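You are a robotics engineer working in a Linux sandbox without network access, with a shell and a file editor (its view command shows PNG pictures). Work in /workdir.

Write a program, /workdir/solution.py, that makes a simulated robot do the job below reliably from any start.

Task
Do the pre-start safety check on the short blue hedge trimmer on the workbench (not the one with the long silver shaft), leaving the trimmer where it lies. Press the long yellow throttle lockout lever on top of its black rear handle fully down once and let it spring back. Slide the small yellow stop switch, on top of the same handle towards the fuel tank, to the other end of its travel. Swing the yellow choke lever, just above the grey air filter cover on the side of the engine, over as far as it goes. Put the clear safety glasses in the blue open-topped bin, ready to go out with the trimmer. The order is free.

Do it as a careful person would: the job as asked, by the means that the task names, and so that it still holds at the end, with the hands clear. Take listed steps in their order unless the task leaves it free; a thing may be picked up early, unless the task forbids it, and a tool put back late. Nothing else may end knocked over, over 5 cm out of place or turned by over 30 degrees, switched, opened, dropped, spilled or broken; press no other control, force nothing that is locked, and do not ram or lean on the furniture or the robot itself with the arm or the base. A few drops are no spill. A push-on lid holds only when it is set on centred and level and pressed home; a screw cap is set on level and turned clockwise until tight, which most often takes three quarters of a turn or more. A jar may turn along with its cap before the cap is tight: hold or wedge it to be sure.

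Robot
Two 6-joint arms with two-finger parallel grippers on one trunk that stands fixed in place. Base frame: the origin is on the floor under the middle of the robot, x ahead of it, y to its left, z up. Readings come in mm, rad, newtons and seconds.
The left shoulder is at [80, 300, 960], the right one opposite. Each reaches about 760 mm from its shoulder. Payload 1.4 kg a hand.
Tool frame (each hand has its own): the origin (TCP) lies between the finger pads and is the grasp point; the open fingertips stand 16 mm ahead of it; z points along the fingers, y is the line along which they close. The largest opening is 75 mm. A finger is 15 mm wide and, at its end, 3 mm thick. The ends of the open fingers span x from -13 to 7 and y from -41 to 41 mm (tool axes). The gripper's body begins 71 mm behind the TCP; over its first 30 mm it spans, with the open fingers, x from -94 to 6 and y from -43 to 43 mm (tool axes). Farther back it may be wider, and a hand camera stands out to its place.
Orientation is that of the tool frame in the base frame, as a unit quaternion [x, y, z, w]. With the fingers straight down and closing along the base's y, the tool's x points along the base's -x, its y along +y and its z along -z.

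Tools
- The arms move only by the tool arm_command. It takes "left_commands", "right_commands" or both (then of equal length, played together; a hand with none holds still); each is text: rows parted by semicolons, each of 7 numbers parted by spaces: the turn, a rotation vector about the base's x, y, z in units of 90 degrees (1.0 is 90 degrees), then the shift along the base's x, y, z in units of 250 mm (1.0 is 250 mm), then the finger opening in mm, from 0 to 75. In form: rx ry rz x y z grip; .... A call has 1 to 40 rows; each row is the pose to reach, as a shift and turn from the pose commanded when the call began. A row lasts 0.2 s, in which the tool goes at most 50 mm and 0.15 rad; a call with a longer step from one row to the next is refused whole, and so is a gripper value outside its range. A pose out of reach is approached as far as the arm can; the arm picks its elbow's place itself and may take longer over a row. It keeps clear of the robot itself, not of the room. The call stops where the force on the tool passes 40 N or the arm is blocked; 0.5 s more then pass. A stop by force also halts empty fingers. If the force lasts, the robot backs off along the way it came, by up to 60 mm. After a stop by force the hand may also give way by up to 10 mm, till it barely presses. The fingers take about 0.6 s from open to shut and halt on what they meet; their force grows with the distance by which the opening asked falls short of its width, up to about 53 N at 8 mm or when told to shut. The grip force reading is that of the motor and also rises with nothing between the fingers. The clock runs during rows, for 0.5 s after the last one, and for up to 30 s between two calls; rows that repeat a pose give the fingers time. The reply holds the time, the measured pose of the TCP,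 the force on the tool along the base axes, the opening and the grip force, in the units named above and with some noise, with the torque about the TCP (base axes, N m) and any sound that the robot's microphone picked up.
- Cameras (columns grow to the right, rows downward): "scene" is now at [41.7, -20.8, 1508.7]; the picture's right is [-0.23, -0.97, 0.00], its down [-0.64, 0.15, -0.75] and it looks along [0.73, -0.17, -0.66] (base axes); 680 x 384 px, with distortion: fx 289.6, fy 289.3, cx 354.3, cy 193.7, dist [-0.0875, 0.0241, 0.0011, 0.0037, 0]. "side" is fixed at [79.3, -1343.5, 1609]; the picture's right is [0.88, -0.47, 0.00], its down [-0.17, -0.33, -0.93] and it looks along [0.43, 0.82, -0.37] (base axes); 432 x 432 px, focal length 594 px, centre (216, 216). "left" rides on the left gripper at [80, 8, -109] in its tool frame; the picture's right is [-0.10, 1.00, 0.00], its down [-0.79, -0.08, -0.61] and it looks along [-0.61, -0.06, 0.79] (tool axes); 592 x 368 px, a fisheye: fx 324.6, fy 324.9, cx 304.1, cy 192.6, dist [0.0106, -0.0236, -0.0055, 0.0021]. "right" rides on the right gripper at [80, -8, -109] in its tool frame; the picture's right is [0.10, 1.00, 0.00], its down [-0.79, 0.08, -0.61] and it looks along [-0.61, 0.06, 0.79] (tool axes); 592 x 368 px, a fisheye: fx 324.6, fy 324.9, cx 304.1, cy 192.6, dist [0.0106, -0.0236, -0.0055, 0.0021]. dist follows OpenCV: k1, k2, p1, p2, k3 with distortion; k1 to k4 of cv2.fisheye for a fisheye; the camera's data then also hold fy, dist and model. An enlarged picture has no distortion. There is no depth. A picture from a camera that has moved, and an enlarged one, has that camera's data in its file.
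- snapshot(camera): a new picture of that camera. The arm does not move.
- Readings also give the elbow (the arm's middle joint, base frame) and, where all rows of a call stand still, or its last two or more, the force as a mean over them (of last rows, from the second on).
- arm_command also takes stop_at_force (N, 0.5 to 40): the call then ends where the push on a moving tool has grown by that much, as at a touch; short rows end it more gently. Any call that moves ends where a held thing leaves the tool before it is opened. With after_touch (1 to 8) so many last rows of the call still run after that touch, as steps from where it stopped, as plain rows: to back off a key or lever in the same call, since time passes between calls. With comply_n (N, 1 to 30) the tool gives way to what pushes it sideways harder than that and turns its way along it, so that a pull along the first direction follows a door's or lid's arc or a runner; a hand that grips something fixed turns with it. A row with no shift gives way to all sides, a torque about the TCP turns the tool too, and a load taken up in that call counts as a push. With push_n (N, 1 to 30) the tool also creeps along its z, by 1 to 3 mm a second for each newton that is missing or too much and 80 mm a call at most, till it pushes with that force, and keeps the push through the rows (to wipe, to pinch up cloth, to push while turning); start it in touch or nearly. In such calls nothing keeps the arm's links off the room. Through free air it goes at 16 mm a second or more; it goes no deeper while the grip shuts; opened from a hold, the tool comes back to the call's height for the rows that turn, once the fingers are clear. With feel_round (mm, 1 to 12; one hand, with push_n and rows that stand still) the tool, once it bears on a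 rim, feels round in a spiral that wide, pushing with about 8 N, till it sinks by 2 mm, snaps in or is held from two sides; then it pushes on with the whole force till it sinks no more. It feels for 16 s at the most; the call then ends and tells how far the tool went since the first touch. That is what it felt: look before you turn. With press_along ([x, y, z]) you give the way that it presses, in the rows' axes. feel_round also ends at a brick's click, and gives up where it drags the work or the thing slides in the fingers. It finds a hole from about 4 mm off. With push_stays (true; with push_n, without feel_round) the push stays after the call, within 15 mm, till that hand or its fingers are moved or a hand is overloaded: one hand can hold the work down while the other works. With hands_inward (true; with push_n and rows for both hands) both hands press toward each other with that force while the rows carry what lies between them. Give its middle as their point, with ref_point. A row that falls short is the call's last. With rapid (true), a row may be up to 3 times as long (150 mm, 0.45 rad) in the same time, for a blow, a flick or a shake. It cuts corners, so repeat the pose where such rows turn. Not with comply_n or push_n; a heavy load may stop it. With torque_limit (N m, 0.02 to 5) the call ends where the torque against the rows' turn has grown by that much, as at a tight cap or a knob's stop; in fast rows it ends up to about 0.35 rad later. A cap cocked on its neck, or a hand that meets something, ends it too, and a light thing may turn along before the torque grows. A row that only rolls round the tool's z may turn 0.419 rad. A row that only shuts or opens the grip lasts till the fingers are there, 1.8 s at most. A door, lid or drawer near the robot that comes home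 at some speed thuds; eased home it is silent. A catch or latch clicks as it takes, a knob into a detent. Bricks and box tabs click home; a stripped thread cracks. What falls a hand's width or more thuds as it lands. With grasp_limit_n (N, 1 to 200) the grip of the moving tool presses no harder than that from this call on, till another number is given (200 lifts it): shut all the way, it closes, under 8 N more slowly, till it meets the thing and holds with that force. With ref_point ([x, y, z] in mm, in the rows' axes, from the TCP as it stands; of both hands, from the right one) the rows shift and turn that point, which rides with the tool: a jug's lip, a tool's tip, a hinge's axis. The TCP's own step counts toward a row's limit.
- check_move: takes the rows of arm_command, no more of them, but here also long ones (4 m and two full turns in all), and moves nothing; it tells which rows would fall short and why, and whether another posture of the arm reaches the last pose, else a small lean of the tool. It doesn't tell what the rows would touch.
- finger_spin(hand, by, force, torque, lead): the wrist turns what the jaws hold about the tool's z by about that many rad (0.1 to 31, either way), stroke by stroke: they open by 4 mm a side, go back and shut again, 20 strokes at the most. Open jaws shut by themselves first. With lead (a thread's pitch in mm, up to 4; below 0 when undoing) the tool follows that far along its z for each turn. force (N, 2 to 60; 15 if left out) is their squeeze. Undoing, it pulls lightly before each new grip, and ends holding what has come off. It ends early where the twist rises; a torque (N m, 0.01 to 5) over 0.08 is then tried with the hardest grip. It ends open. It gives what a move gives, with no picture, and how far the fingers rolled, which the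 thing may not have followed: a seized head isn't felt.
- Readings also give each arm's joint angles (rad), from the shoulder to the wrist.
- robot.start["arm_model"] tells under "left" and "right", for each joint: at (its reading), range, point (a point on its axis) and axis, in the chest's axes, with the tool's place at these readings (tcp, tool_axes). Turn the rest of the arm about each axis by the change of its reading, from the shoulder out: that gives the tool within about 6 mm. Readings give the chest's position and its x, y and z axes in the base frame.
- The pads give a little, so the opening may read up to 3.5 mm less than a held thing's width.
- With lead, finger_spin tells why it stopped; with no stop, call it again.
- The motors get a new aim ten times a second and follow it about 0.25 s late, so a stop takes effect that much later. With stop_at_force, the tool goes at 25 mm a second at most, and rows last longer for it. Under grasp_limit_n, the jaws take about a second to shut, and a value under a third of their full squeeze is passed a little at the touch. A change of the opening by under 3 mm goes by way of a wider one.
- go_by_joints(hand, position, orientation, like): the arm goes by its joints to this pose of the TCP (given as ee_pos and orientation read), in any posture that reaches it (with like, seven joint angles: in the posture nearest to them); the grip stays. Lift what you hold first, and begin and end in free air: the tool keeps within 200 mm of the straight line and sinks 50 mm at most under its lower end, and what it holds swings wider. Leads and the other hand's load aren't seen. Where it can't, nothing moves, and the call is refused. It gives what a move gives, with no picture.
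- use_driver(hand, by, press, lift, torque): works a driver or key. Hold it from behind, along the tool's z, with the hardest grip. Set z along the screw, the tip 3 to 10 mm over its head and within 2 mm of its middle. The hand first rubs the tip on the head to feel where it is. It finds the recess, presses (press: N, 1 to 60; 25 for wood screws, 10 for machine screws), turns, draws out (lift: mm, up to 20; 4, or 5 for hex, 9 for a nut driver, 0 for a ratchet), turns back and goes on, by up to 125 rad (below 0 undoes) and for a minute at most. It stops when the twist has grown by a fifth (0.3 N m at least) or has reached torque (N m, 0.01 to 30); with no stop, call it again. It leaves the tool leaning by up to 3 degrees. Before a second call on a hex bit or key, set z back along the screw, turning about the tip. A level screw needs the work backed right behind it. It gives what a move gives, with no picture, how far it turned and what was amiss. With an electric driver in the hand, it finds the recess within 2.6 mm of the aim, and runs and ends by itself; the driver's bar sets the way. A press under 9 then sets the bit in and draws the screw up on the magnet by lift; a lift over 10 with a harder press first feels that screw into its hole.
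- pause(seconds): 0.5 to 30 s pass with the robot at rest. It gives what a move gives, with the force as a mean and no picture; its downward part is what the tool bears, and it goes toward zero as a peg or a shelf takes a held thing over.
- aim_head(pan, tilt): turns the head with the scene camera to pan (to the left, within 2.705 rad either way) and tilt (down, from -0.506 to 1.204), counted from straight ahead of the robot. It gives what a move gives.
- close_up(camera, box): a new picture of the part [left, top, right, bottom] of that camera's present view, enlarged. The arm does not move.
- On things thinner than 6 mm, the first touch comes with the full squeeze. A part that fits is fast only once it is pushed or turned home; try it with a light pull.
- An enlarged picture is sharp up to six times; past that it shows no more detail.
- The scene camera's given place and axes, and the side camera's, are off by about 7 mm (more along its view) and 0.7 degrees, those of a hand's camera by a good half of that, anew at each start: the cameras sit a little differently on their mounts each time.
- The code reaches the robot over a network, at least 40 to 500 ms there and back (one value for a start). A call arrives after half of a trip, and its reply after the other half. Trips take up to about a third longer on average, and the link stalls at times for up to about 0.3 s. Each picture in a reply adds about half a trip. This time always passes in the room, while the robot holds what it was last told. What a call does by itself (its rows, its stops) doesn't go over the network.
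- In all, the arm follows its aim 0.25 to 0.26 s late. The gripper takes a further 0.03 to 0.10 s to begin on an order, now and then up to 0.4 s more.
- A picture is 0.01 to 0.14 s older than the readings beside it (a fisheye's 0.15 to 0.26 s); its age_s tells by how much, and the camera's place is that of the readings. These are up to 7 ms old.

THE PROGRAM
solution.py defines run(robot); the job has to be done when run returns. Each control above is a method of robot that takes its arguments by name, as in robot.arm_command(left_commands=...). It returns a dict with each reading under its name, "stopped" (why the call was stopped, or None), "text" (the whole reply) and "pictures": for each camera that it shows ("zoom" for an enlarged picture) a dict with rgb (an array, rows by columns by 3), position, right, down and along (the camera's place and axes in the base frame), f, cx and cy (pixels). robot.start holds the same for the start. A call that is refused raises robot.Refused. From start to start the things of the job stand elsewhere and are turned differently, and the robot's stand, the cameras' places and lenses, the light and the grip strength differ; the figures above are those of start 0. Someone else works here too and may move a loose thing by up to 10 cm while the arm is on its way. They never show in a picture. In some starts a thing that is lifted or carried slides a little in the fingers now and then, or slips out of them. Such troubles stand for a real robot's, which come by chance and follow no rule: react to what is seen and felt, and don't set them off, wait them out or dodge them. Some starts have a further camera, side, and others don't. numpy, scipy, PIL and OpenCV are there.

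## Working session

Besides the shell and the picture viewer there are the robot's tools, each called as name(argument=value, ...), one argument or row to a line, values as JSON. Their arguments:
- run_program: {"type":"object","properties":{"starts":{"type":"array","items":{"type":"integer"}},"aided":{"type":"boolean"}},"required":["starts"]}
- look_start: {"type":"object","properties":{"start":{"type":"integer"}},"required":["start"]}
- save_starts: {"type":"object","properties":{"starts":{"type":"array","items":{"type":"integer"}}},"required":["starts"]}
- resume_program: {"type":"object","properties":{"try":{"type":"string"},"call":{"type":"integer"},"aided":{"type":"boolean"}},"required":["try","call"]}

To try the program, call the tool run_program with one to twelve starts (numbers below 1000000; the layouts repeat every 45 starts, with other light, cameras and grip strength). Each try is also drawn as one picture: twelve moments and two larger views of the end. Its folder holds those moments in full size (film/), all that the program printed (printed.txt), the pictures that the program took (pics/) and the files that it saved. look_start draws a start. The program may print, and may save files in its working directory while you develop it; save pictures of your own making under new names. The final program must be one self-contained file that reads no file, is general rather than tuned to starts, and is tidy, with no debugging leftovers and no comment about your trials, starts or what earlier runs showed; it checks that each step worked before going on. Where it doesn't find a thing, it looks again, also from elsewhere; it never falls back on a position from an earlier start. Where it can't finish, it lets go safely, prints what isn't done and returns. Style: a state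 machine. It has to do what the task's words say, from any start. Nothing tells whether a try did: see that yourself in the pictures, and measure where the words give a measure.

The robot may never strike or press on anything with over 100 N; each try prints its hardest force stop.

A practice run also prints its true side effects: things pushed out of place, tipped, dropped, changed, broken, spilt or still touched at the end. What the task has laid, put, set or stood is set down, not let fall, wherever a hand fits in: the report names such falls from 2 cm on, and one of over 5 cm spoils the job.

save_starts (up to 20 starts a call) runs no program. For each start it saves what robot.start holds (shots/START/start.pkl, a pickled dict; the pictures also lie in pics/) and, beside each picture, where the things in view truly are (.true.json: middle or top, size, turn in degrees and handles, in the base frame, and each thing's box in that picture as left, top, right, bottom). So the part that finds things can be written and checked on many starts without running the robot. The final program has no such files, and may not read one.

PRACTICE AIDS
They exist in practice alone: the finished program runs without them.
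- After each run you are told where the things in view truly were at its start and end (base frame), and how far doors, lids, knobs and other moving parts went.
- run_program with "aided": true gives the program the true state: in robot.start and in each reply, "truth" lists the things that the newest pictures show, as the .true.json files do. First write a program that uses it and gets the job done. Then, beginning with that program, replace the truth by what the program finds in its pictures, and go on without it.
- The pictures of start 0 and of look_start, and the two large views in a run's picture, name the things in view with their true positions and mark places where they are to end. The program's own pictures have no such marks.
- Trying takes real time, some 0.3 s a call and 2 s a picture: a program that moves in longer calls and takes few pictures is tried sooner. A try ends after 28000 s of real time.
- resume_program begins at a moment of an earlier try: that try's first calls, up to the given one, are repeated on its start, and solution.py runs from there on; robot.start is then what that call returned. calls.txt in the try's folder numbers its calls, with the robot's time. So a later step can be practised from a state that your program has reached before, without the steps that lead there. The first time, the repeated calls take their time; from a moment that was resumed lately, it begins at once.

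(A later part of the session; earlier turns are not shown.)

View /workdir/runs/082_start788/film.png

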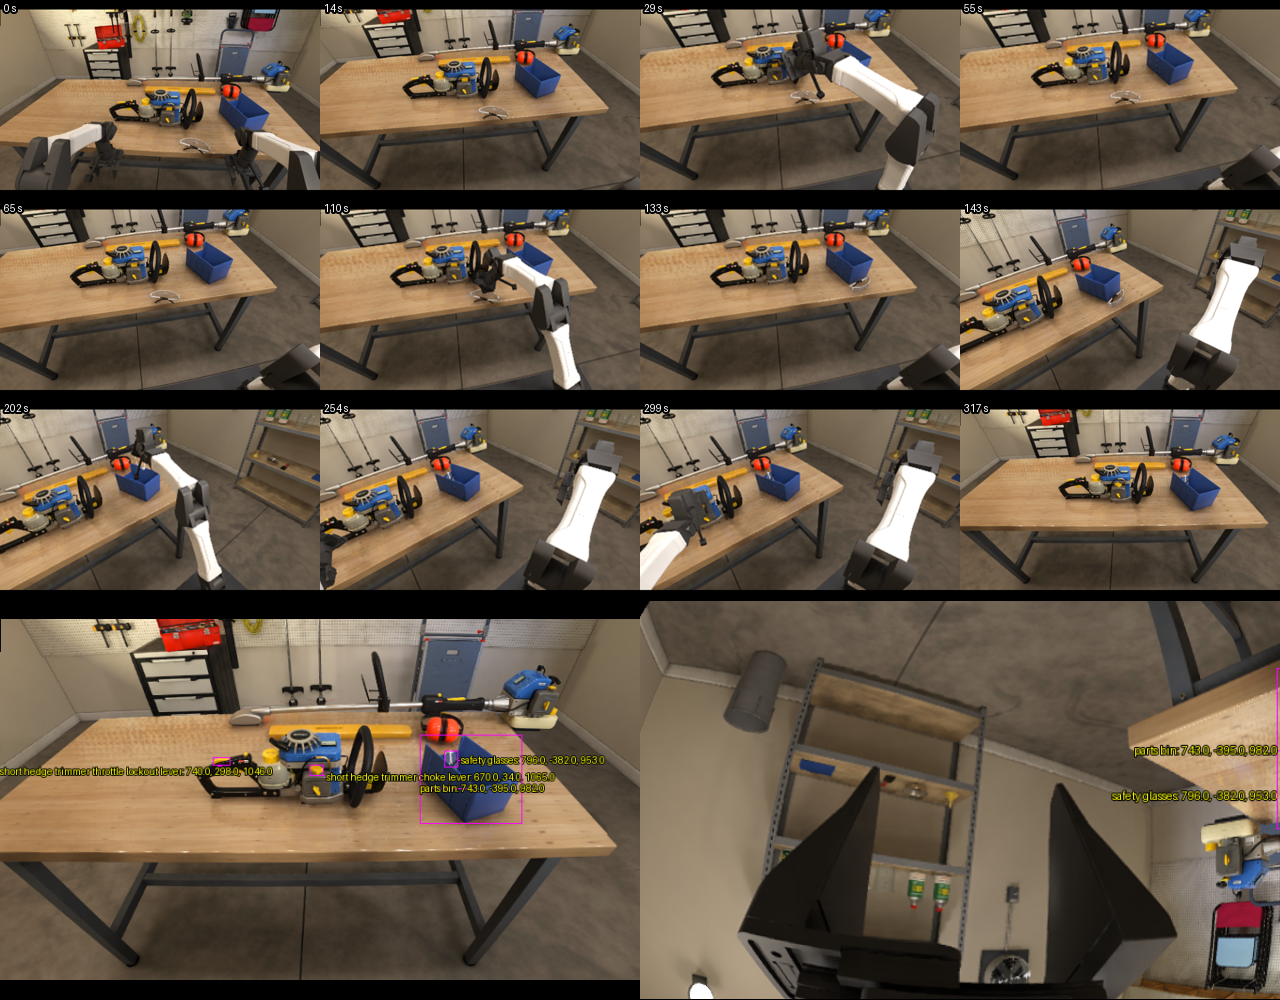

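```bash
cd /workdir/dev; rm -rf src_082; cp -r src src_082
```

```text
(no output)
```

run_program(
  starts=[745,746,747,749,750,751,752,753,754,755,923,944],
)

```text
start 745: the program ran to its end; ended at 207 s after 113 calls; force stops 0; side effects: none; picture: runs/083_start745/film.png
truly, at the start (base frame, mm): short hedge trimmer throttle lockout lever middle [549.0, 270.0, 1046.0], turned to -0.0 degrees (shut 0.0, open 9.0); short hedge trimmer stop switch middle [549.0, 211.0, 1065.0], slid to -0.0 (shut 0.0, open 11.0); short hedge trimmer choke lever middle [487.0, -1.0, 1065.0], turned to 0.0 degrees (shut 0.0, open 45.0); safety glasses middle [420.0, -180.0, 941.0], turned -90.0 degrees; parts bin middle [617.0, -391.0, 982.0], turned 39.0 degrees; safety glasses right temple middle [444.0, -184.0, 947.0], turned to -0.0 degrees (shut 0.0, open 88.0); safety glasses left temple middle [451.0, -175.0, 947.0], turned to -0.0 degrees (shut 0.0, open 88.0); short hedge trimmer throttle trigger middle [549.0, 232.0, 1012.0], turned to -0.0 degrees (shut 0.0, open 22.0); short hedge trimmer primer bulb middle [491.0, 58.0, 995.0], slid to -0.0 (shut 0.0, open 6.0); short hedge trimmer spark plug boot middle [514.0, -70.0, 1036.0], turned to -0.0 degrees (shut 0.0, open 38.0); short hedge trimmer fuel cap middle [549.0, 130.0, 1062.0], turned -90.0 degrees; short hedge trimmer filter cover knob middle [445.0, 5.0, 1023.0], turned to 0.0 degrees (shut 0.0, open 90.0); short hedge trimmer air filter cover middle [460.0, 5.0, 1024.0], turned to 0.0 degrees (shut 0.0, open 100.0); short hedge trimmer starter handle middle [504.0, 95.0, 1123.0], slid to -0.0 (shut 0.0, open 450.0); short hedge trimmer middle [551.0, 86.0, 1024.0], turned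 -90.0 degrees
truly, at the end (base frame, mm): short hedge trimmer throttle lockout lever middle [549.0, 270.0, 1046.0], turned to -0.0 degrees (shut 0.0, open 9.0); short hedge trimmer stop switch middle [549.0, 200.0, 1067.0], slid to 11.0 (shut 0.0, open 11.0); short hedge trimmer choke lever middle [479.0, 6.0, 1065.0], turned to 45.0 degrees (shut 0.0, open 45.0); safety glasses middle [635.0, -417.0, 944.0], turned -8.0 degrees; parts bin middle [617.0, -391.0, 982.0], turned 39.0 degrees
truly, parts that move: short hedge trimmer throttle lockout lever turns from 0 (shut) to 9 (open) degrees: -0 at the start, -0 to 9 on the way, -0 at the end; short hedge trimmer stop switch slides from 0 (shut) to 11 (open) mm: -0 at the start, -0 to 11 on the way, 11 at the end; short hedge trimmer choke lever turns from 0 (shut) to 45 (open) degrees: 0 at the start, 0 to 45 on the way, 45 at the end; safety glasses right temple turns from 0 (shut) to 88 (open) degrees: -0 at the start, -0 to 0.5 on the way, -0 at the end; safety glasses left temple turns from 0 (shut) to 88 (open) degrees: -0 at the start, -0 to 0.4 on the way, -0 at the end; short hedge trimmer throttle trigger turns from 0 (shut) to 22 (open) degrees: -0 at the start, -0 to -0 on the way, -0 at the end; short hedge trimmer primer bulb slides from 0 (shut) to 6 (open) mm: -0 at the start, -0 to -0 on the way, -0 at the end; short hedge trimmer spark plug boot turns from 0 (shut) to 38 (open) degrees: -0 at the start, -0 to -0 on the way, -0 at the end
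The whole job is done.

start 746: the program ran to its end; ended at 204 s after 111 calls; force stops 0; side effects: none; picture: runs/083_start746/film.png
truly, at the start (base frame, mm): short hedge trimmer throttle lockout lever middle [590.0, 224.0, 1046.0], turned to -0.0 degrees (shut 0.0, open 9.0); short hedge trimmer stop switch middle [590.0, 165.0, 1065.0], slid to -0.0 (shut 0.0, open 11.0); short hedge trimmer choke lever middle [528.0, -47.0, 1065.0], turned to 0.0 degrees (shut 0.0, open 45.0); safety glasses middle [413.0, -95.0, 941.0], turned 59.0 degrees; parts bin middle [576.0, -458.0, 982.0], turned -84.0 degrees; safety glasses left temple middle [385.0, -83.0, 947.0], turned to -0.0 degrees (shut 0.0, open 88.0); safety glasses right temple middle [395.0, -79.0, 947.0], turned to 0.0 degrees (shut 0.0, open 88.0); short hedge trimmer throttle trigger middle [590.0, 186.0, 1012.0], turned to -0.0 degrees (shut 0.0, open 22.0); short hedge trimmer spark plug boot middle [555.0, -116.0, 1036.0], turned to -0.0 degrees (shut 0.0, open 38.0); short hedge trimmer filter cover knob middle [486.0, -41.0, 1023.0], turned to 0.0 degrees (shut 0.0, open 90.0); short hedge trimmer air filter cover middle [501.0, -41.0, 1024.0], turned to 0.0 degrees (shut 0.0, open 100.0); short hedge trimmer primer bulb middle [532.0, 12.0, 995.0], slid to -0.0 (shut 0.0, open 6.0); short hedge trimmer fuel cap middle [590.0, 84.0, 1062.0], turned -90.0 degrees; short hedge trimmer starter handle middle [545.0, 49.0, 1123.0], slid to -0.0 (shut 0.0, open 450.0); short hedge trimmer middle [592.0, 40.0, 1024.0], turned -90.0 degrees
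truly, at the end (base frame, mm): short hedge trimmer throttle lockout lever middle [590.0, 224.0, 1046.0], turned to -0.0 degrees (shut 0.0, open 9.0); short hedge trimmer stop switch middle [590.0, 154.0, 1067.0], slid to 11.0 (shut 0.0, open 11.0); short hedge trimmer choke lever middle [520.0, -40.0, 1065.0], turned to 45.0 degrees (shut 0.0, open 45.0); safety glasses middle [546.0, -461.0, 945.0], turned -14.0 degrees; parts bin middle [576.0, -458.0, 982.0], turned -84.0 degrees
truly, parts that move: short hedge trimmer throttle lockout lever turns from 0 (shut) to 9 (open) degrees: -0 at the start, -0 to 9 on the way, -0 at the end; short hedge trimmer stop switch slides from 0 (shut) to 11 (open) mm: -0 at the start, -0 to 11 on the way, 11 at the end; short hedge trimmer choke lever turns from 0 (shut) to 45 (open) degrees: 0 at the start, 0 to 45 on the way, 45 at the end; safety glasses left temple turns from 0 (shut) to 88 (open) degrees: -0 at the start, -0 to 3.5 on the way, 3.1 at the end; safety glasses right temple turns from 0 (shut) to 88 (open) degrees: 0 at the start, 0 to 3.4 on the way, 2.4 at the end; short hedge trimmer throttle trigger turns from 0 (shut) to 22 (open) degrees: -0 at the start, -0 to -0 on the way, -0 at the end; short hedge trimmer spark plug boot turns from 0 (shut) to 38 (open) degrees: -0 at the start, -0 to -0 on the way, -0 at the end; short hedge trimmer filter cover knob turns from 0 (shut) to 90 (open) degrees: 0 at the start, 0 to 0 on the way, 0 at the end
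The whole job is done.

start 747: the program ran to its end; ended at 179 s after 124 calls; force stops 0; side effects: none; picture: runs/083_start747/film.png
truly, at the start (base frame, mm): short hedge trimmer throttle lockout lever middle [590.0, 289.0, 1046.0], turned to -0.0 degrees (shut 0.0, open 9.0); short hedge trimmer stop switch middle [590.0, 230.0, 1065.0], slid to -0.0 (shut 0.0, open 11.0); short hedge trimmer choke lever middle [528.0, 18.0, 1065.0], turned to 0.0 degrees (shut 0.0, open 45.0); safety glasses middle [413.0, -141.0, 941.0], turned -73.0 degrees; parts bin middle [525.0, -398.0, 982.0], turned -94.0 degrees; safety glasses right temple middle [437.0, -138.0, 947.0], turned to -0.0 degrees (shut 0.0, open 88.0); safety glasses left temple middle [442.0, -128.0, 947.0], turned to -0.0 degrees (shut 0.0, open 88.0); short hedge trimmer throttle trigger middle [590.0, 251.0, 1012.0], turned to -0.0 degrees (shut 0.0, open 22.0); short hedge trimmer primer bulb middle [532.0, 77.0, 995.0], slid to -0.0 (shut 0.0, open 6.0); short hedge trimmer filter cover knob middle [486.0, 24.0, 1023.0], turned to 0.0 degrees (shut 0.0, open 90.0); short hedge trimmer spark plug boot middle [555.0, -51.0, 1036.0], turned to -0.0 degrees (shut 0.0, open 38.0); short hedge trimmer air filter cover middle [501.0, 24.0, 1024.0], turned to 0.0 degrees (shut 0.0, open 100.0); short hedge trimmer fuel cap middle [590.0, 149.0, 1062.0], turned -90.0 degrees; short hedge trimmer starter handle middle [545.0, 114.0, 1123.0], slid to -0.0 (shut 0.0, open 450.0); short hedge trimmer middle [592.0, 105.0, 1024.0], turned -90.0 degrees
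truly, at the end (base frame, mm): short hedge trimmer throttle lockout lever middle [590.0, 289.0, 1046.0], turned to -0.0 degrees (shut 0.0, open 9.0); short hedge trimmer stop switch middle [590.0, 219.0, 1067.0], slid to 11.0 (shut 0.0, open 11.0); short hedge trimmer choke lever middle [520.0, 25.0, 1065.0], turned to 45.0 degrees (shut 0.0, open 45.0); safety glasses middle [496.0, -401.0, 945.0], turned -163.0 degrees; parts bin middle [525.0, -398.0, 982.0], turned -94.0 degrees; safety glasses right temple middle [499.0, -425.0, 951.0], turned to 0.0 degrees (shut 0.0, open 88.0); safety glasses left temple middle [509.0, -429.0, 951.0], turned to 0.0 degrees (shut 0.0, open 88.0)
truly, parts that move: short hedge trimmer throttle lockout lever turns from 0 (shut) to 9 (open) degrees: -0 at the start, -0 to 9 on the way, -0 at the end; short hedge trimmer stop switch slides from 0 (shut) to 11 (open) mm: -0 at the start, -0 to 11 on the way, 11 at the end; short hedge trimmer choke lever turns from 0 (shut) to 45 (open) degrees: 0 at the start, 0 to 45 on the way, 45 at the end; safety glasses right temple turns from 0 (shut) to 88 (open) degrees: -0 at the start, -0 to 0.4 on the way, 0 at the end; safety glasses left temple turns from 0 (shut) to 88 (open) degrees: -0 at the start, -0 to 0.9 on the way, 0 at the end; short hedge trimmer throttle trigger turns from 0 (shut) to 22 (open) degrees: -0 at the start, -0 to -0 on the way, -0 at the end; short hedge trimmer primer bulb slides from 0 (shut) to 6 (open) mm: -0 at the start, -0 to -0 on the way, -0 at the end; short hedge trimmer filter cover knob turns from 0 (shut) to 90 (open) degrees: 0 at the start, 0 to 0 on the way, 0 at the end
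The whole job is done.

start 749: the program ran to its end; ended at 207 s after 112 calls; force stops 0; side effects: none; picture: runs/083_start749/film.png
truly, at the start (base frame, mm): short hedge trimmer throttle lockout lever middle [640.0, 357.0, 1046.0], turned to -0.0 degrees (shut 0.0, open 9.0); short hedge trimmer stop switch middle [640.0, 298.0, 1065.0], slid to -0.0 (shut 0.0, open 11.0); short hedge trimmer choke lever middle [578.0, 86.0, 1065.0], turned to 0.0 degrees (shut 0.0, open 45.0); safety glasses middle [486.0, -69.0, 941.0], turned -96.0 degrees; parts bin middle [609.0, -337.0, 982.0], turned 46.0 degrees; safety glasses right temple middle [509.0, -76.0, 947.0], turned to -0.0 degrees (shut 0.0, open 88.0); safety glasses left temple middle [517.0, -68.0, 947.0], turned to -0.0 degrees (shut 0.0, open 88.0); short hedge trimmer primer bulb middle [582.0, 145.0, 995.0], slid to -0.0 (shut 0.0, open 6.0); short hedge trimmer filter cover knob middle [536.0, 92.0, 1023.0], turned to 0.0 degrees (shut 0.0, open 90.0); short hedge trimmer air filter cover middle [551.0, 92.0, 1024.0], turned to 0.0 degrees (shut 0.0, open 100.0); short hedge trimmer throttle trigger middle [640.0, 319.0, 1012.0], turned to -0.0 degrees (shut 0.0, open 22.0); short hedge trimmer fuel cap middle [640.0, 217.0, 1062.0], turned -90.0 degrees; short hedge trimmer starter handle middle [595.0, 182.0, 1123.0], slid to -0.0 (shut 0.0, open 450.0); short hedge trimmer middle [642.0, 173.0, 1024.0], turned -90.0 degrees; short hedge trimmer spark plug boot middle [605.0, 17.0, 1036.0], turned to -0.0 degrees (shut 0.0, open 38.0)
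truly, at the end (base frame, mm): short hedge trimmer throttle lockout lever middle [640.0, 357.0, 1046.0], turned to -0.0 degrees (shut 0.0, open 9.0); short hedge trimmer stop switch middle [640.0, 287.0, 1067.0], slid to 11.0 (shut 0.0, open 11.0); short hedge trimmer choke lever middle [570.0, 93.0, 1065.0], turned to 45.0 degrees (shut 0.0, open 45.0); safety glasses middle [605.0, -330.0, 945.0], turned 128.0 degrees; parts bin middle [609.0, -337.0, 982.0], turned 46.0 degrees
truly, parts that move: short hedge trimmer throttle lockout lever turns from 0 (shut) to 9 (open) degrees: -0 at the start, -0 to 9 on the way, -0 at the end; short hedge trimmer stop switch slides from 0 (shut) to 11 (open) mm: -0 at the start, -0 to 11 on the way, 11 at the end; short hedge trimmer choke lever turns from 0 (shut) to 45 (open) degrees: 0 at the start, 0 to 45 on the way, 45 at the end; safety glasses right temple turns from 0 (shut) to 88 (open) degrees: -0 at the start, -0 to 1.1 on the way, 1 at the end; safety glasses left temple turns from 0 (shut) to 88 (open) degrees: -0 at the start, -0 to 0.5 on the way, 0.5 at the end; short hedge trimmer primer bulb slides from 0 (shut) to 6 (open) mm: -0 at the start, -0 to -0 on the way, -0 at the end; short hedge trimmer filter cover knob turns from 0 (shut) to 90 (open) degrees: 0 at the start, 0 to 0 on the way, 0 at the end; short hedge trimmer air filter cover turns from 0 (shut) to 100 (open) degrees: 0 at the start, 0 to 0 on the way, 0 at the end
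The whole job is done.

start 750: the program ran to its end; ended at 303 s after 141 calls; force stops 0; side effects: safety glasses was let fall 2 cm into its place; picture: runs/083_start750/film.png
truly, at the start (base frame, mm): short hedge trimmer throttle lockout lever middle [690.0, 381.0, 1046.0], turned to -0.0 degrees (shut 0.0, open 9.0); short hedge trimmer stop switch middle [690.0, 322.0, 1065.0], slid to -0.0 (shut 0.0, open 11.0); short hedge trimmer choke lever middle [628.0, 110.0, 1065.0], turned to 0.0 degrees (shut 0.0, open 45.0); safety glasses middle [513.0, -75.0, 941.0], turned 61.0 degrees; parts bin middle [703.0, -361.0, 982.0], turned -156.0 degrees; safety glasses left temple middle [484.0, -64.0, 947.0], turned to -0.0 degrees (shut 0.0, open 88.0); safety glasses right temple middle [494.0, -59.0, 947.0], turned to 0.0 degrees (shut 0.0, open 88.0); short hedge trimmer primer bulb middle [632.0, 169.0, 995.0], slid to -0.0 (shut 0.0, open 6.0); short hedge trimmer filter cover knob middle [586.0, 116.0, 1023.0], turned to 0.0 degrees (shut 0.0, open 90.0); short hedge trimmer air filter cover middle [601.0, 116.0, 1024.0], turned to 0.0 degrees (shut 0.0, open 100.0); short hedge trimmer throttle trigger middle [690.0, 343.0, 1012.0], turned to -0.0 degrees (shut 0.0, open 22.0); short hedge trimmer fuel cap middle [690.0, 241.0, 1062.0], turned -90.0 degrees; short hedge trimmer starter handle middle [645.0, 206.0, 1123.0], slid to -0.0 (shut 0.0, open 450.0); short hedge trimmer middle [692.0, 197.0, 1024.0], turned -90.0 degrees; short hedge trimmer spark plug boot middle [655.0, 41.0, 1036.0], turned to -0.0 degrees (shut 0.0, open 38.0)
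truly, at the end (base frame, mm): short hedge trimmer throttle lockout lever middle [690.0, 381.0, 1046.0], turned to -0.0 degrees (shut 0.0, open 9.0); short hedge trimmer stop switch middle [690.0, 311.0, 1067.0], slid to 11.0 (shut 0.0, open 11.0); short hedge trimmer choke lever middle [620.0, 117.0, 1065.0], turned to 45.0 degrees (shut 0.0, open 45.0); safety glasses middle [708.0, -315.0, 945.0], turned 148.0 degrees; parts bin middle [703.0, -361.0, 982.0], turned -156.0 degrees
truly, parts that move: short hedge trimmer throttle lockout lever turns from 0 (shut) to 9 (open) degrees: -0 at the start, -0 to 9 on the way, -0 at the end; short hedge trimmer stop switch slides from 0 (shut) to 11 (open) mm: -0 at the start, -0 to 11 on the way, 11 at the end; short hedge trimmer choke lever turns from 0 (shut) to 45 (open) degrees: 0 at the start, 0 to 45 on the way, 45 at the end; safety glasses left temple turns from 0 (shut) to 88 (open) degrees: -0 at the start, -0 to 0.2 on the way, -0 at the end; safety glasses right temple turns from 0 (shut) to 88 (open) degrees: 0 at the start, 0 to 0.1 on the way, 0 at the end; short hedge trimmer primer bulb slides from 0 (shut) to 6 (open) mm: -0 at the start, -0 to -0 on the way, -0 at the end; short hedge trimmer filter cover knob turns from 0 (shut) to 90 (open) degrees: 0 at the start, 0 to 0 on the way, 0 at the end; short hedge trimmer air filter cover turns from 0 (shut) to 100 (open) degrees: 0 at the start, 0 to 0 on the way, 0 at the end
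The whole job is done.

start 751: the program ran to its end; ended at 258 s after 132 calls; force stops 0; side effects: none; picture: runs/083_start751/film.png
truly, at the start (base frame, mm): short hedge trimmer throttle lockout lever middle [740.0, 143.0, 1046.0], turned to -0.0 degrees (shut 0.0, open 9.0); short hedge trimmer stop switch middle [740.0, 84.0, 1065.0], slid to -0.0 (shut 0.0, open 11.0); short hedge trimmer choke lever middle [678.0, -128.0, 1065.0], turned to 0.0 degrees (shut 0.0, open 45.0); safety glasses middle [557.0, -389.0, 941.0], turned -103.0 degrees; parts bin middle [734.0, -474.0, 982.0], turned -173.0 degrees; safety glasses right temple middle [579.0, -399.0, 947.0], turned to -0.0 degrees (shut 0.0, open 88.0); safety glasses left temple middle [588.0, -392.0, 947.0], turned to -0.0 degrees (shut 0.0, open 88.0); short hedge trimmer filter cover knob middle [636.0, -122.0, 1023.0], turned to 0.0 degrees (shut 0.0, open 90.0); short hedge trimmer air filter cover middle [651.0, -122.0, 1024.0], turned to 0.0 degrees (shut 0.0, open 100.0); short hedge trimmer spark plug boot middle [705.0, -197.0, 1036.0], turned to -0.0 degrees (shut 0.0, open 38.0); short hedge trimmer primer bulb middle [682.0, -69.0, 995.0], slid to -0.0 (shut 0.0, open 6.0); short hedge trimmer throttle trigger middle [740.0, 105.0, 1012.0], turned to -0.0 degrees (shut 0.0, open 22.0); short hedge trimmer middle [742.0, -41.0, 1024.0], turned -90.0 degrees
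truly, at the end (base frame, mm): short hedge trimmer throttle lockout lever middle [740.0, 143.0, 1046.0], turned to -0.0 degrees (shut 0.0, open 9.0); short hedge trimmer stop switch middle [740.0, 73.0, 1067.0], slid to 11.0 (shut 0.0, open 11.0); short hedge trimmer choke lever middle [670.0, -121.0, 1065.0], turned to 45.0 degrees (shut 0.0, open 45.0); safety glasses middle [741.0, -435.0, 944.0], turned -40.0 degrees; parts bin middle [734.0, -474.0, 982.0], turned -173.0 degrees
truly, parts that move: short hedge trimmer throttle lockout lever turns from 0 (shut) to 9 (open) degrees: -0 at the start, -0 to 9 on the way, -0 at the end; short hedge trimmer stop switch slides from 0 (shut) to 11 (open) mm: -0 at the start, -0 to 11 on the way, 11 at the end; short hedge trimmer choke lever turns from 0 (shut) to 45 (open) degrees: 0 at the start, 0 to 45 on the way, 45 at the end; safety glasses right temple turns from 0 (shut) to 88 (open) degrees: -0 at the start, -0 to 0.5 on the way, -0 at the end; safety glasses left temple turns from 0 (shut) to 88 (open) degrees: -0 at the start, -0 to 0.3 on the way, -0 at the end; short hedge trimmer filter cover knob turns from 0 (shut) to 90 (open) degrees: 0 at the start, 0 to 0 on the way, 0 at the end; short hedge trimmer air filter cover turns from 0 (shut) to 100 (open) degrees: 0 at the start, 0 to 0 on the way, 0 at the end; short hedge trimmer spark plug boot turns from 0 (shut) to 38 (open) degrees: -0 at the start, -0 to -0 on the way, -0 at the end
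The whole job is done.

start 752: the program ran to its end; ended at 197 s after 118 calls; force stops 0; side effects: none; picture: runs/083_start752/film.png
truly, at the start (base frame, mm): short hedge trimmer throttle lockout lever middle [690.0, 367.0, 1046.0], turned to -0.0 degrees (shut 0.0, open 9.0); short hedge trimmer stop switch middle [690.0, 308.0, 1065.0], slid to -0.0 (shut 0.0, open 11.0); short hedge trimmer choke lever middle [628.0, 96.0, 1065.0], turned to 0.0 degrees (shut 0.0, open 45.0); safety glasses middle [512.0, -67.0, 941.0], turned 121.0 degrees; parts bin middle [668.0, -340.0, 982.0], turned 61.0 degrees; safety glasses left temple middle [488.0, -87.0, 947.0], turned to 0.0 degrees (shut 0.0, open 88.0); safety glasses right temple middle [490.0, -76.0, 947.0], turned to -0.0 degrees (shut 0.0, open 88.0); short hedge trimmer primer bulb middle [632.0, 155.0, 995.0], slid to -0.0 (shut 0.0, open 6.0); short hedge trimmer filter cover knob middle [586.0, 102.0, 1023.0], turned to 0.0 degrees (shut 0.0, open 90.0); short hedge trimmer air filter cover middle [601.0, 102.0, 1024.0], turned to 0.0 degrees (shut 0.0, open 100.0); short hedge trimmer throttle trigger middle [690.0, 329.0, 1012.0], turned to -0.0 degrees (shut 0.0, open 22.0); short hedge trimmer fuel cap middle [690.0, 227.0, 1062.0], turned -90.0 degrees; short hedge trimmer starter handle middle [645.0, 192.0, 1123.0], slid to -0.0 (shut 0.0, open 450.0); short hedge trimmer middle [692.0, 183.0, 1024.0], turned -90.0 degrees; short hedge trimmer spark plug boot middle [655.0, 27.0, 1036.0], turned to -0.0 degrees (shut 0.0, open 38.0)
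truly, at the end (base frame, mm): short hedge trimmer throttle lockout lever middle [690.0, 367.0, 1046.0], turned to -0.0 degrees (shut 0.0, open 9.0); short hedge trimmer stop switch middle [690.0, 297.0, 1067.0], slid to 11.0 (shut 0.0, open 11.0); short hedge trimmer choke lever middle [620.0, 103.0, 1065.0], turned to 45.0 degrees (shut 0.0, open 45.0); safety glasses middle [660.0, -334.0, 945.0], turned 134.0 degrees; parts bin middle [668.0, -340.0, 982.0], turned 61.0 degrees
truly, parts that move: short hedge trimmer throttle lockout lever turns from 0 (shut) to 9 (open) degrees: -0 at the start, -0 to 8.9 on the way, -0 at the end; short hedge trimmer stop switch slides from 0 (shut) to 11 (open) mm: -0 at the start, -0 to 11 on the way, 11 at the end; short hedge trimmer choke lever turns from 0 (shut) to 45 (open) degrees: 0 at the start, 0 to 45 on the way, 45 at the end; safety glasses left temple turns from 0 (shut) to 88 (open) degrees: 0 at the start, 0 to 3.8 on the way, 1.9 at the end; safety glasses right temple turns from 0 (shut) to 88 (open) degrees: -0 at the start, -0 to 1.1 on the way, -0 at the end; short hedge trimmer primer bulb slides from 0 (shut) to 6 (open) mm: -0 at the start, -0 to -0 on the way, -0 at the end; short hedge trimmer filter cover knob turns from 0 (shut) to 90 (open) degrees: 0 at the start, 0 to 0 on the way, 0 at the end; short hedge trimmer air filter cover turns from 0 (shut) to 100 (open) degrees: 0 at the start, 0 to 0 on the way, 0 at the end
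The whole job is done.

start 753: the program ran to its end; ended at 181 s after 116 calls; force stops 0; side effects: none; picture: runs/083_start753/film.png
truly, at the start (base frame, mm): short hedge trimmer throttle lockout lever middle [640.0, 344.0, 1046.0], turned to -0.0 degrees (shut 0.0, open 9.0); short hedge trimmer stop switch middle [640.0, 285.0, 1065.0], slid to -0.0 (shut 0.0, open 11.0); short hedge trimmer choke lever middle [578.0, 73.0, 1065.0], turned to 0.0 degrees (shut 0.0, open 45.0); safety glasses middle [463.0, -117.0, 941.0], turned -113.0 degrees; parts bin middle [607.0, -318.0, 982.0], turned 95.0 degrees; safety glasses right temple middle [483.0, -131.0, 947.0], turned to -0.0 degrees (shut 0.0, open 88.0); safety glasses left temple middle [493.0, -125.0, 947.0], turned to -0.0 degrees (shut 0.0, open 88.0); short hedge trimmer primer bulb middle [582.0, 132.0, 995.0], slid to -0.0 (shut 0.0, open 6.0); short hedge trimmer filter cover knob middle [536.0, 79.0, 1023.0], turned to 0.0 degrees (shut 0.0, open 90.0); short hedge trimmer air filter cover middle [551.0, 79.0, 1024.0], turned to 0.0 degrees (shut 0.0, open 100.0); short hedge trimmer throttle trigger middle [640.0, 306.0, 1012.0], turned to -0.0 degrees (shut 0.0, open 22.0); short hedge trimmer fuel cap middle [640.0, 204.0, 1062.0], turned -90.0 degrees; short hedge trimmer starter handle middle [595.0, 169.0, 1123.0], slid to -0.0 (shut 0.0, open 450.0); short hedge trimmer middle [642.0, 160.0, 1024.0], turned -90.0 degrees; short hedge trimmer spark plug boot middle [605.0, 4.0, 1036.0], turned to -0.0 degrees (shut 0.0, open 38.0)
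truly, at the end (base frame, mm): short hedge trimmer throttle lockout lever middle [640.0, 344.0, 1046.0], turned to -0.0 degrees (shut 0.0, open 9.0); short hedge trimmer stop switch middle [640.0, 274.0, 1067.0], slid to 11.0 (shut 0.0, open 11.0); short hedge trimmer choke lever middle [570.0, 80.0, 1065.0], turned to 45.0 degrees (shut 0.0, open 45.0); safety glasses middle [593.0, -312.0, 945.0], turned 177.0 degrees; parts bin middle [607.0, -318.0, 982.0], turned 95.0 degrees
truly, parts that move: short hedge trimmer throttle lockout lever turns from 0 (shut) to 9 (open) degrees: -0 at the start, -0 to 9 on the way, -0 at the end; short hedge trimmer stop switch slides from 0 (shut) to 11 (open) mm: -0 at the start, -0 to 11 on the way, 11 at the end; short hedge trimmer choke lever turns from 0 (shut) to 45 (open) degrees: 0 at the start, 0 to 45 on the way, 45 at the end; safety glasses right temple turns from 0 (shut) to 88 (open) degrees: -0 at the start, -0 to 0.1 on the way, -0 at the end; safety glasses left temple turns from 0 (shut) to 88 (open) degrees: -0 at the start, -0 to 0.1 on the way, -0 at the end; short hedge trimmer primer bulb slides from 0 (shut) to 6 (open) mm: -0 at the start, -0 to -0 on the way, -0 at the end; short hedge trimmer filter cover knob turns from 0 (shut) to 90 (open) degrees: 0 at the start, 0 to 0 on the way, 0 at the end; short hedge trimmer air filter cover turns from 0 (shut) to 100 (open) degrees: 0 at the start, 0 to 0.5 on the way, 0.5 at the end
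The whole job is done.

start 754: the program ran to its end; ended at 184 s after 117 calls; force stops 0; side effects: none; picture: runs/083_start754/film.png
truly, at the start (base frame, mm): short hedge trimmer throttle lockout lever middle [640.0, 173.0, 1046.0], turned to -0.0 degrees (shut 0.0, open 9.0); short hedge trimmer stop switch middle [640.0, 114.0, 1065.0], slid to -0.0 (shut 0.0, open 11.0); short hedge trimmer choke lever middle [578.0, -98.0, 1065.0], turned to 0.0 degrees (shut 0.0, open 45.0); safety glasses middle [457.0, -208.0, 941.0], turned 86.0 degrees; parts bin middle [559.0, -546.0, 982.0], turned -138.0 degrees; safety glasses left temple middle [426.0, -210.0, 947.0], turned to -0.0 degrees (shut 0.0, open 88.0); safety glasses right temple middle [433.0, -202.0, 947.0], turned to -0.0 degrees (shut 0.0, open 88.0); short hedge trimmer filter cover knob middle [536.0, -92.0, 1023.0], turned to 0.0 degrees (shut 0.0, open 90.0); short hedge trimmer air filter cover middle [551.0, -92.0, 1024.0], turned to 0.0 degrees (shut 0.0, open 100.0); short hedge trimmer spark plug boot middle [605.0, -167.0, 1036.0], turned to -0.0 degrees (shut 0.0, open 38.0); short hedge trimmer throttle trigger middle [640.0, 135.0, 1012.0], turned to -0.0 degrees (shut 0.0, open 22.0); short hedge trimmer primer bulb middle [582.0, -39.0, 995.0], slid to -0.0 (shut 0.0, open 6.0); short hedge trimmer middle [642.0, -11.0, 1024.0], turned -90.0 degrees
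truly, at the end (base frame, mm): short hedge trimmer throttle lockout lever middle [640.0, 173.0, 1046.0], turned to -0.0 degrees (shut 0.0, open 9.0); short hedge trimmer stop switch middle [640.0, 103.0, 1067.0], slid to 11.0 (shut 0.0, open 11.0); short hedge trimmer choke lever middle [570.0, -91.0, 1065.0], turned to 45.0 degrees (shut 0.0, open 45.0); safety glasses middle [538.0, -522.0, 945.0], turned -67.0 degrees; parts bin middle [559.0, -546.0, 982.0], turned -138.0 degrees
truly, parts that move: short hedge trimmer throttle lockout lever turns from 0 (shut) to 9 (open) degrees: -0 at the start, -0 to 9 on the way, -0 at the end; short hedge trimmer stop switch slides from 0 (shut) to 11 (open) mm: -0 at the start, -0 to 11 on the way, 11 at the end; short hedge trimmer choke lever turns from 0 (shut) to 45 (open) degrees: 0 at the start, 0 to 45 on the way, 45 at the end; safety glasses left temple turns from 0 (shut) to 88 (open) degrees: -0 at the start, -0 to 2.4 on the way, 1.9 at the end; safety glasses right temple turns from 0 (shut) to 88 (open) degrees: -0 at the start, -0 to 0.4 on the way, 0 at the end; short hedge trimmer filter cover knob turns from 0 (shut) to 90 (open) degrees: 0 at the start, 0 to 0 on the way, 0 at the end; short hedge trimmer air filter cover turns from 0 (shut) to 100 (open) degrees: 0 at the start, 0 to 0 on the way, 0 at the end; short hedge trimmer spark plug boot turns from 0 (shut) to 38 (open) degrees: -0 at the start, -0 to -0 on the way, -0 at the end
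The whole job is done.

start 755: the program ran to its end; ended at 220 s after 113 calls; force stops 0; side effects: none; picture: runs/083_start755/film.png
truly, at the start (base frame, mm): short hedge trimmer throttle lockout lever middle [590.0, 285.0, 1046.0], turned to -0.0 degrees (shut 0.0, open 9.0); short hedge trimmer stop switch middle [590.0, 226.0, 1065.0], slid to -0.0 (shut 0.0, open 11.0); short hedge trimmer choke lever middle [528.0, 14.0, 1065.0], turned to 0.0 degrees (shut 0.0, open 45.0); safety glasses middle [426.0, -73.0, 941.0], turned -110.0 degrees; parts bin middle [587.0, -408.0, 982.0], turned 154.0 degrees; safety glasses right temple middle [447.0, -85.0, 947.0], turned to -0.0 degrees (shut 0.0, open 88.0); safety glasses left temple middle [457.0, -80.0, 947.0], turned to -0.0 degrees (shut 0.0, open 88.0); short hedge trimmer throttle trigger middle [590.0, 247.0, 1012.0], turned to -0.0 degrees (shut 0.0, open 22.0); short hedge trimmer primer bulb middle [532.0, 73.0, 995.0], slid to -0.0 (shut 0.0, open 6.0); short hedge trimmer filter cover knob middle [486.0, 20.0, 1023.0], turned to 0.0 degrees (shut 0.0, open 90.0); short hedge trimmer air filter cover middle [501.0, 20.0, 1024.0], turned to 0.0 degrees (shut 0.0, open 100.0); short hedge trimmer fuel cap middle [590.0, 145.0, 1062.0], turned -90.0 degrees; short hedge trimmer spark plug boot middle [555.0, -55.0, 1036.0], turned to -0.0 degrees (shut 0.0, open 38.0); short hedge trimmer starter handle middle [545.0, 110.0, 1123.0], slid to -0.0 (shut 0.0, open 450.0); short hedge trimmer middle [592.0, 101.0, 1024.0], turned -90.0 degrees
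truly, at the end (base frame, mm): short hedge trimmer throttle lockout lever middle [590.0, 285.0, 1046.0], turned to -0.0 degrees (shut 0.0, open 9.0); short hedge trimmer stop switch middle [590.0, 215.0, 1067.0], slid to 11.0 (shut 0.0, open 11.0); short hedge trimmer choke lever middle [520.0, 21.0, 1065.0], turned to 45.0 degrees (shut 0.0, open 45.0); safety glasses middle [591.0, -418.0, 945.0], turned 106.0 degrees; parts bin middle [587.0, -408.0, 982.0], turned 154.0 degrees
truly, parts that move: short hedge trimmer throttle lockout lever turns from 0 (shut) to 9 (open) degrees: -0 at the start, -0 to 9 on the way, -0 at the end; short hedge trimmer stop switch slides from 0 (shut) to 11 (open) mm: -0 at the start, -0 to 11 on the way, 11 at the end; short hedge trimmer choke lever turns from 0 (shut) to 45 (open) degrees: 0 at the start, 0 to 45 on the way, 45 at the end; safety glasses right temple turns from 0 (shut) to 88 (open) degrees: -0 at the start, -0 to 0.6 on the way, 0 at the end; safety glasses left temple turns from 0 (shut) to 88 (open) degrees: -0 at the start, -0 to 0.5 on the way, -0 at the end; short hedge trimmer throttle trigger turns from 0 (shut) to 22 (open) degrees: -0 at the start, -0 to -0 on the way, -0 at the end; short hedge trimmer primer bulb slides from 0 (shut) to 6 (open) mm: -0 at the start, -0 to -0 on the way, -0 at the end; short hedge trimmer filter cover knob turns from 0 (shut) to 90 (open) degrees: 0 at the start, 0 to 0 on the way, 0 at the end
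The whole job is done.

start 923: the program ran to its end; ended at 301 s after 181 calls; force stops 0; side effects: none; picture: runs/083_start923/film.png
truly, at the start (base frame, mm): short hedge trimmer throttle lockout lever middle [740.0, 298.0, 1046.0], turned to -0.0 degrees (shut 0.0, open 9.0); short hedge trimmer stop switch middle [740.0, 239.0, 1065.0], slid to -0.0 (shut 0.0, open 11.0); short hedge trimmer choke lever middle [678.0, 27.0, 1065.0], turned to 0.0 degrees (shut 0.0, open 45.0); safety glasses middle [552.0, -105.0, 941.0], turned 73.0 degrees; parts bin middle [773.0, -396.0, 982.0], turned 109.0 degrees; safety glasses left temple middle [522.0, -100.0, 947.0], turned to -0.0 degrees (shut 0.0, open 88.0); safety glasses right temple middle [531.0, -94.0, 947.0], turned to 0.0 degrees (shut 0.0, open 88.0); short hedge trimmer throttle trigger middle [740.0, 260.0, 1012.0], turned to -0.0 degrees (shut 0.0, open 22.0); short hedge trimmer primer bulb middle [682.0, 86.0, 995.0], slid to -0.0 (shut 0.0, open 6.0); short hedge trimmer filter cover knob middle [636.0, 33.0, 1023.0], turned to 0.0 degrees (shut 0.0, open 90.0); short hedge trimmer air filter cover middle [651.0, 33.0, 1024.0], turned to 0.0 degrees (shut 0.0, open 100.0); short hedge trimmer fuel cap middle [740.0, 158.0, 1062.0], turned -90.0 degrees; short hedge trimmer starter handle middle [695.0, 123.0, 1123.0], slid to -0.0 (shut 0.0, open 450.0); short hedge trimmer spark plug boot middle [705.0, -42.0, 1036.0], turned to -0.0 degrees (shut 0.0, open 38.0); short hedge trimmer middle [742.0, 114.0, 1024.0], turned -90.0 degrees
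truly, at the end (base frame, mm): short hedge trimmer throttle lockout lever middle [740.0, 298.0, 1046.0], turned to -0.0 degrees (shut 0.0, open 9.0); short hedge trimmer stop switch middle [740.0, 228.0, 1067.0], slid to 11.0 (shut 0.0, open 11.0); short hedge trimmer choke lever middle [670.0, 34.0, 1065.0], turned to 45.0 degrees (shut 0.0, open 45.0); safety glasses middle [771.0, -402.0, 945.0], turned -175.0 degrees; parts bin middle [740.0, -394.0, 982.0], turned 110.0 degrees
truly, parts that move: short hedge trimmer throttle lockout lever turns from 0 (shut) to 9 (open) degrees: -0 at the start, -0 to 9 on the way, -0 at the end; short hedge trimmer stop switch slides from 0 (shut) to 11 (open) mm: -0 at the start, -0 to 11 on the way, 11 at the end; short hedge trimmer choke lever turns from 0 (shut) to 45 (open) degrees: 0 at the start, 0 to 45 on the way, 45 at the end; safety glasses left temple turns from 0 (shut) to 88 (open) degrees: -0 at the start, -0 to 3.2 on the way, 2.5 at the end; safety glasses right temple turns from 0 (shut) to 88 (open) degrees: 0 at the start, 0 to 3 on the way, 2.6 at the end; short hedge trimmer throttle trigger turns from 0 (shut) to 22 (open) degrees: -0 at the start, -0 to -0 on the way, -0 at the end; short hedge trimmer primer bulb slides from 0 (shut) to 6 (open) mm: -0 at the start, -0 to -0 on the way, -0 at the end; short hedge trimmer filter cover knob turns from 0 (shut) to 90 (open) degrees: 0 at the start, 0 to 0 on the way, 0 at the end
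The whole job is done.

start 944: the program ran to its end; ended at 317 s after 168 calls; force stops 0; side effects: none; picture: runs/083_start944/film.png
truly, at the start (base frame, mm): short hedge trimmer throttle lockout lever middle [733.0, 320.0, 1046.0], turned to -0.0 degrees (shut 0.0, open 9.0); short hedge trimmer choke lever middle [671.0, 49.0, 1065.0], turned to 0.0 degrees (shut 0.0, open 45.0); safety glasses middle [711.0, -202.0, 941.0], turned -169.0 degrees; parts bin middle [716.0, -388.0, 982.0], turned 6.0 degrees; safety glasses right temple middle [712.0, -226.0, 947.0], turned to -0.0 degrees (shut 0.0, open 88.0); safety glasses left temple middle [722.0, -231.0, 947.0], turned to -0.0 degrees (shut 0.0, open 88.0); short hedge trimmer primer bulb middle [675.0, 108.0, 995.0], slid to -0.0 (shut 0.0, open 6.0); short hedge trimmer throttle trigger middle [733.0, 282.0, 1012.0], turned to -0.0 degrees (shut 0.0, open 22.0); short hedge trimmer filter cover knob middle [629.0, 55.0, 1023.0], turned to 0.0 degrees (shut 0.0, open 90.0); short hedge trimmer air filter cover middle [644.0, 55.0, 1024.0], turned to 0.0 degrees (shut 0.0, open 100.0); short hedge trimmer fuel cap middle [733.0, 180.0, 1062.0], turned -90.0 degrees; short hedge trimmer starter handle middle [688.0, 145.0, 1123.0], slid to -0.0 (shut 0.0, open 450.0); short hedge trimmer middle [735.0, 136.0, 1024.0], turned -90.0 degrees; short hedge trimmer spark plug boot middle [698.0, -20.0, 1036.0], turned to -0.0 degrees (shut 0.0, open 38.0)
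truly, at the end (base frame, mm): short hedge trimmer throttle lockout lever middle [733.0, 320.0, 1046.0], turned to -0.0 degrees (shut 0.0, open 9.0); short hedge trimmer stop switch middle [733.0, 250.0, 1067.0], slid to 11.0 (shut 0.0, open 11.0); short hedge trimmer choke lever middle [663.0, 56.0, 1065.0], turned to 45.0 degrees (shut 0.0, open 45.0); safety glasses middle [703.0, -433.0, 945.0], turned 145.0 degrees; parts bin middle [684.0, -397.0, 982.0], turned 7.0 degrees
truly, parts that move: short hedge trimmer throttle lockout lever turns from 0 (shut) to 9 (open) degrees: -0 at the start, -0 to 9 on the way, -0 at the end; short hedge trimmer choke lever turns from 0 (shut) to 45 (open) degrees: 0 at the start, 0 to 45 on the way, 45 at the end; safety glasses right temple turns from 0 (shut) to 88 (open) degrees: -0 at the start, -0 to 0.2 on the way, -0 at the end; safety glasses left temple turns from 0 (shut) to 88 (open) degrees: -0 at the start, -0 to 0.1 on the way, -0 at the end; short hedge trimmer primer bulb slides from 0 (shut) to 6 (open) mm: -0 at the start, -0 to -0 on the way, -0 at the end; short hedge trimmer throttle trigger turns from 0 (shut) to 22 (open) degrees: -0 at the start, -0 to -0 on the way, -0 at the end; short hedge trimmer filter cover knob turns from 0 (shut) to 90 (open) degrees: 0 at the start, 0 to 0 on the way, 0 at the end; short hedge trimmer air filter cover turns from 0 (shut) to 100 (open) degrees: 0 at the start, 0 to 0.5 on the way, 0.5 at the end
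The whole job is done.
```

```bash
cd /workdir/runs; grep -c "TROUBLE" 083_*/notes.txt | tr '\n' ' '; echo; grep -h "TROUBLE" 083_*/notes.txt | cut -c1-150; for s in 083_start750 083_start751 083_start923 083_start944; do echo "== $s"; sed '/TASK lever/q' $s/notes.txt | grep -h "^depth\|^nearer\|^wall\|^drawn\|^direct\|^ideal\|^staged\|^release\|TROUBLE\|!!\|~~\|^renew"  | cut -c1-140 | head -24; grep "^replan" $s/notes.txt | tail -1 | cut -c1-140; done; grep -h "^depth" 083_*/notes.txt | tr '\n' ' '
```

```text
083_start745/notes.txt:0 083_start746/notes.txt:0 083_start747/notes.txt:0 083_start749/notes.txt:0 083_start750/notes.txt:0 083_start751/notes.txt:0 083_start752/notes.txt:0 083_start753/notes.txt:0 083_start754/notes.txt:0 083_start755/notes.txt:0 083_start923/notes.txt:0 083_start944/notes.txt:0 
== 083_start750
depth 2000 [38. 44. 58.]
direct 72 1944 2000 x=28 dip=61 fwd=23 lean=0 back=-0 q=None -> fall=19 low=9 tilt=24 roll=-17 clear=1 q=[-2, 57, 31, 43, 9, -16]
ideal [18. 18. 21. 23. 24. 28.]
staged 29 [ 523. -404.  945.] -90 [25. 25. 28.] 7.0 [0 0]
release [ 1.   0.8 -3.3] 4.1 [-2.9  1.  -0.8]
depth 2000 [38. 44. 63.]
direct 21 3209 2000 x=-18 dip=54 fwd=17 lean=0 back=0 q=None -> fall=10 low=0 tilt=20 roll=9 clear=13 q=[3, 56, 38, 34, 21, 26]
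release [  2.3  -2.1 -18.2] 4.2 [-5.5 -0.4  0.7]
replan 12 x=-19 dip=54 fwd=16 lean=0 back=0 q=None -> fall=10 low=-0 tilt=21 roll=12 clear=12 q=[5, 57, 37, 34, 24, 30]
== 083_start751
depth 1095 [ 86.  95. 101.]
nearer 358 [-34.   9.   0.] [  45. -115.   65.    0.] 180 36 [-10.  40.  64.  22. -13. -11.] [-8. -9. -6.  9. 20.]
direct 67 1770 1078 x=45 dip=85 fwd=32 lean=0 back=0 q=None -> fall=24 low=-11 tilt=62 roll=-23 clear=2 q=[-8, 60, 32, 20, 12, -21]
ideal [ 45.  50.  62.  74.  89. 110.]
release [-1.8  0.3 -9.6] 4.5 [ 9.  -0.2  3.6]
replan 119 x=42 dip=86 fwd=27 lean=0 back=-0 q=None -> fall=36 low=0 tilt=65 roll=-23 clear=2 q=[-8, 61, 30, 19, 14, -21]
== 083_start923
depth 657 [100. 105. 111.]
nearer 12 [-35.   5.   0.] [ 72.  30. 124.  90.] 180 18 [-10.  47.  53.  11. -29.  -7.] [ 8. 22. 35. 39. 48.]
wall 3.0 [-4.2  0.5  0.2] [ 1. -1. -0.] []
drawn 3.0 [ 8.2 -1.3  0.9] [-33.   5.   0.]
direct 139 1422 1176 x=18 dip=49 fwd=17 lean=0 back=-0 q=None -> fall=36 low=28 tilt=23 roll=-16 clear=1 q=[-9, 59, 31, 32, 1, -15]
ideal [32. 35. 38. 40. 53. 76.]
staged 61 [ 580. -268.  944.] -48 [55. 55. 55.] 11.0 [0 0]
release [ 1.9  1.7 -0.2] 3.7 [-11.1  -3.   -3.4]
direct 56 1680 1122 x=-45 dip=90 fwd=30 lean=0 back=-0 q=None -> fall=23 low=-12 tilt=64 roll=23 clear=1 q=[-6, 57, 36, 25, 7, 32]
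release [ -6.3   1.3 -19.2] 4.5 [-4.4  1.3  3.2]
replan 43 x=-41 dip=88 fwd=26 lean=0 back=0 q=None -> fall=22 low=-12 tilt=63 roll=24 clear=1 q=[-7, 60, 30, 28, 8, 33]
== 083_start944
depth 1501 [82. 90. 98.]
nearer 14 [-35.   5.   0.] [ 15. 112. 124.   0.] 0 24 [ 1. 46. 51. 20. -5. -5.] [17. 21. 37. 46. 65.]
wall 3.0 [-6.7  0.7  0.2] [ 5. -0.  2.] []
drawn 3.0 [ 8.1 -1.6  1. ] [-30.   4.   2.]
direct 168 316 2000 x=38 dip=44 fwd=-8 lean=0 back=-0 q=None -> fall=38 low=34 tilt=8 roll=-5 clear=1 q=[-3, 56, 29, 50, 6, -2]
ideal [22. 25. 26. 28. 29. 40.]
staged 93 [ 654. -199.  944.] -139 [42. 66. 72.] 66.0 [-20   0]
release [ 0.7  1.7 -5.5] 4.4 [-5.5  1.7 -1.9]
direct 66 375 2000 x=-31 dip=39 fwd=22 lean=0 back=0 q=None -> fall=14 low=4 tilt=21 roll=15 clear=2 q=[-5, 63, 33, 23, 38, 32]
ideal [22. 25. 27. 28. 30. 32.]
release [ -0.7   4.7 -17.9] 5.0 [2.1 0.  2.3]
replan 33 x=-28 dip=46 fwd=22 lean=0 back=0 q=None -> fall=12 low=-2 tilt=25 roll=16 clear=2 q=[-5, 65, 30, 24, 36, 30]
depth 2000 [17. 41. 52.] depth 1471 [13. 15. 24.] depth 1626 [13. 19. 28.] depth 890 [24. 38. 56.] depth 2000 [38. 44. 58.] depth 2000 [38. 44. 63.] depth 1095 [ 86.  95. 101.] depth 2000 [30. 44. 63.] depth 882 [13. 29. 49.] depth 1457 [13. 24. 38.] depth 998 [19. 37. 54.] depth 657 [100. 105. 111.] depth 1501 [82. 90. 98.] 
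```

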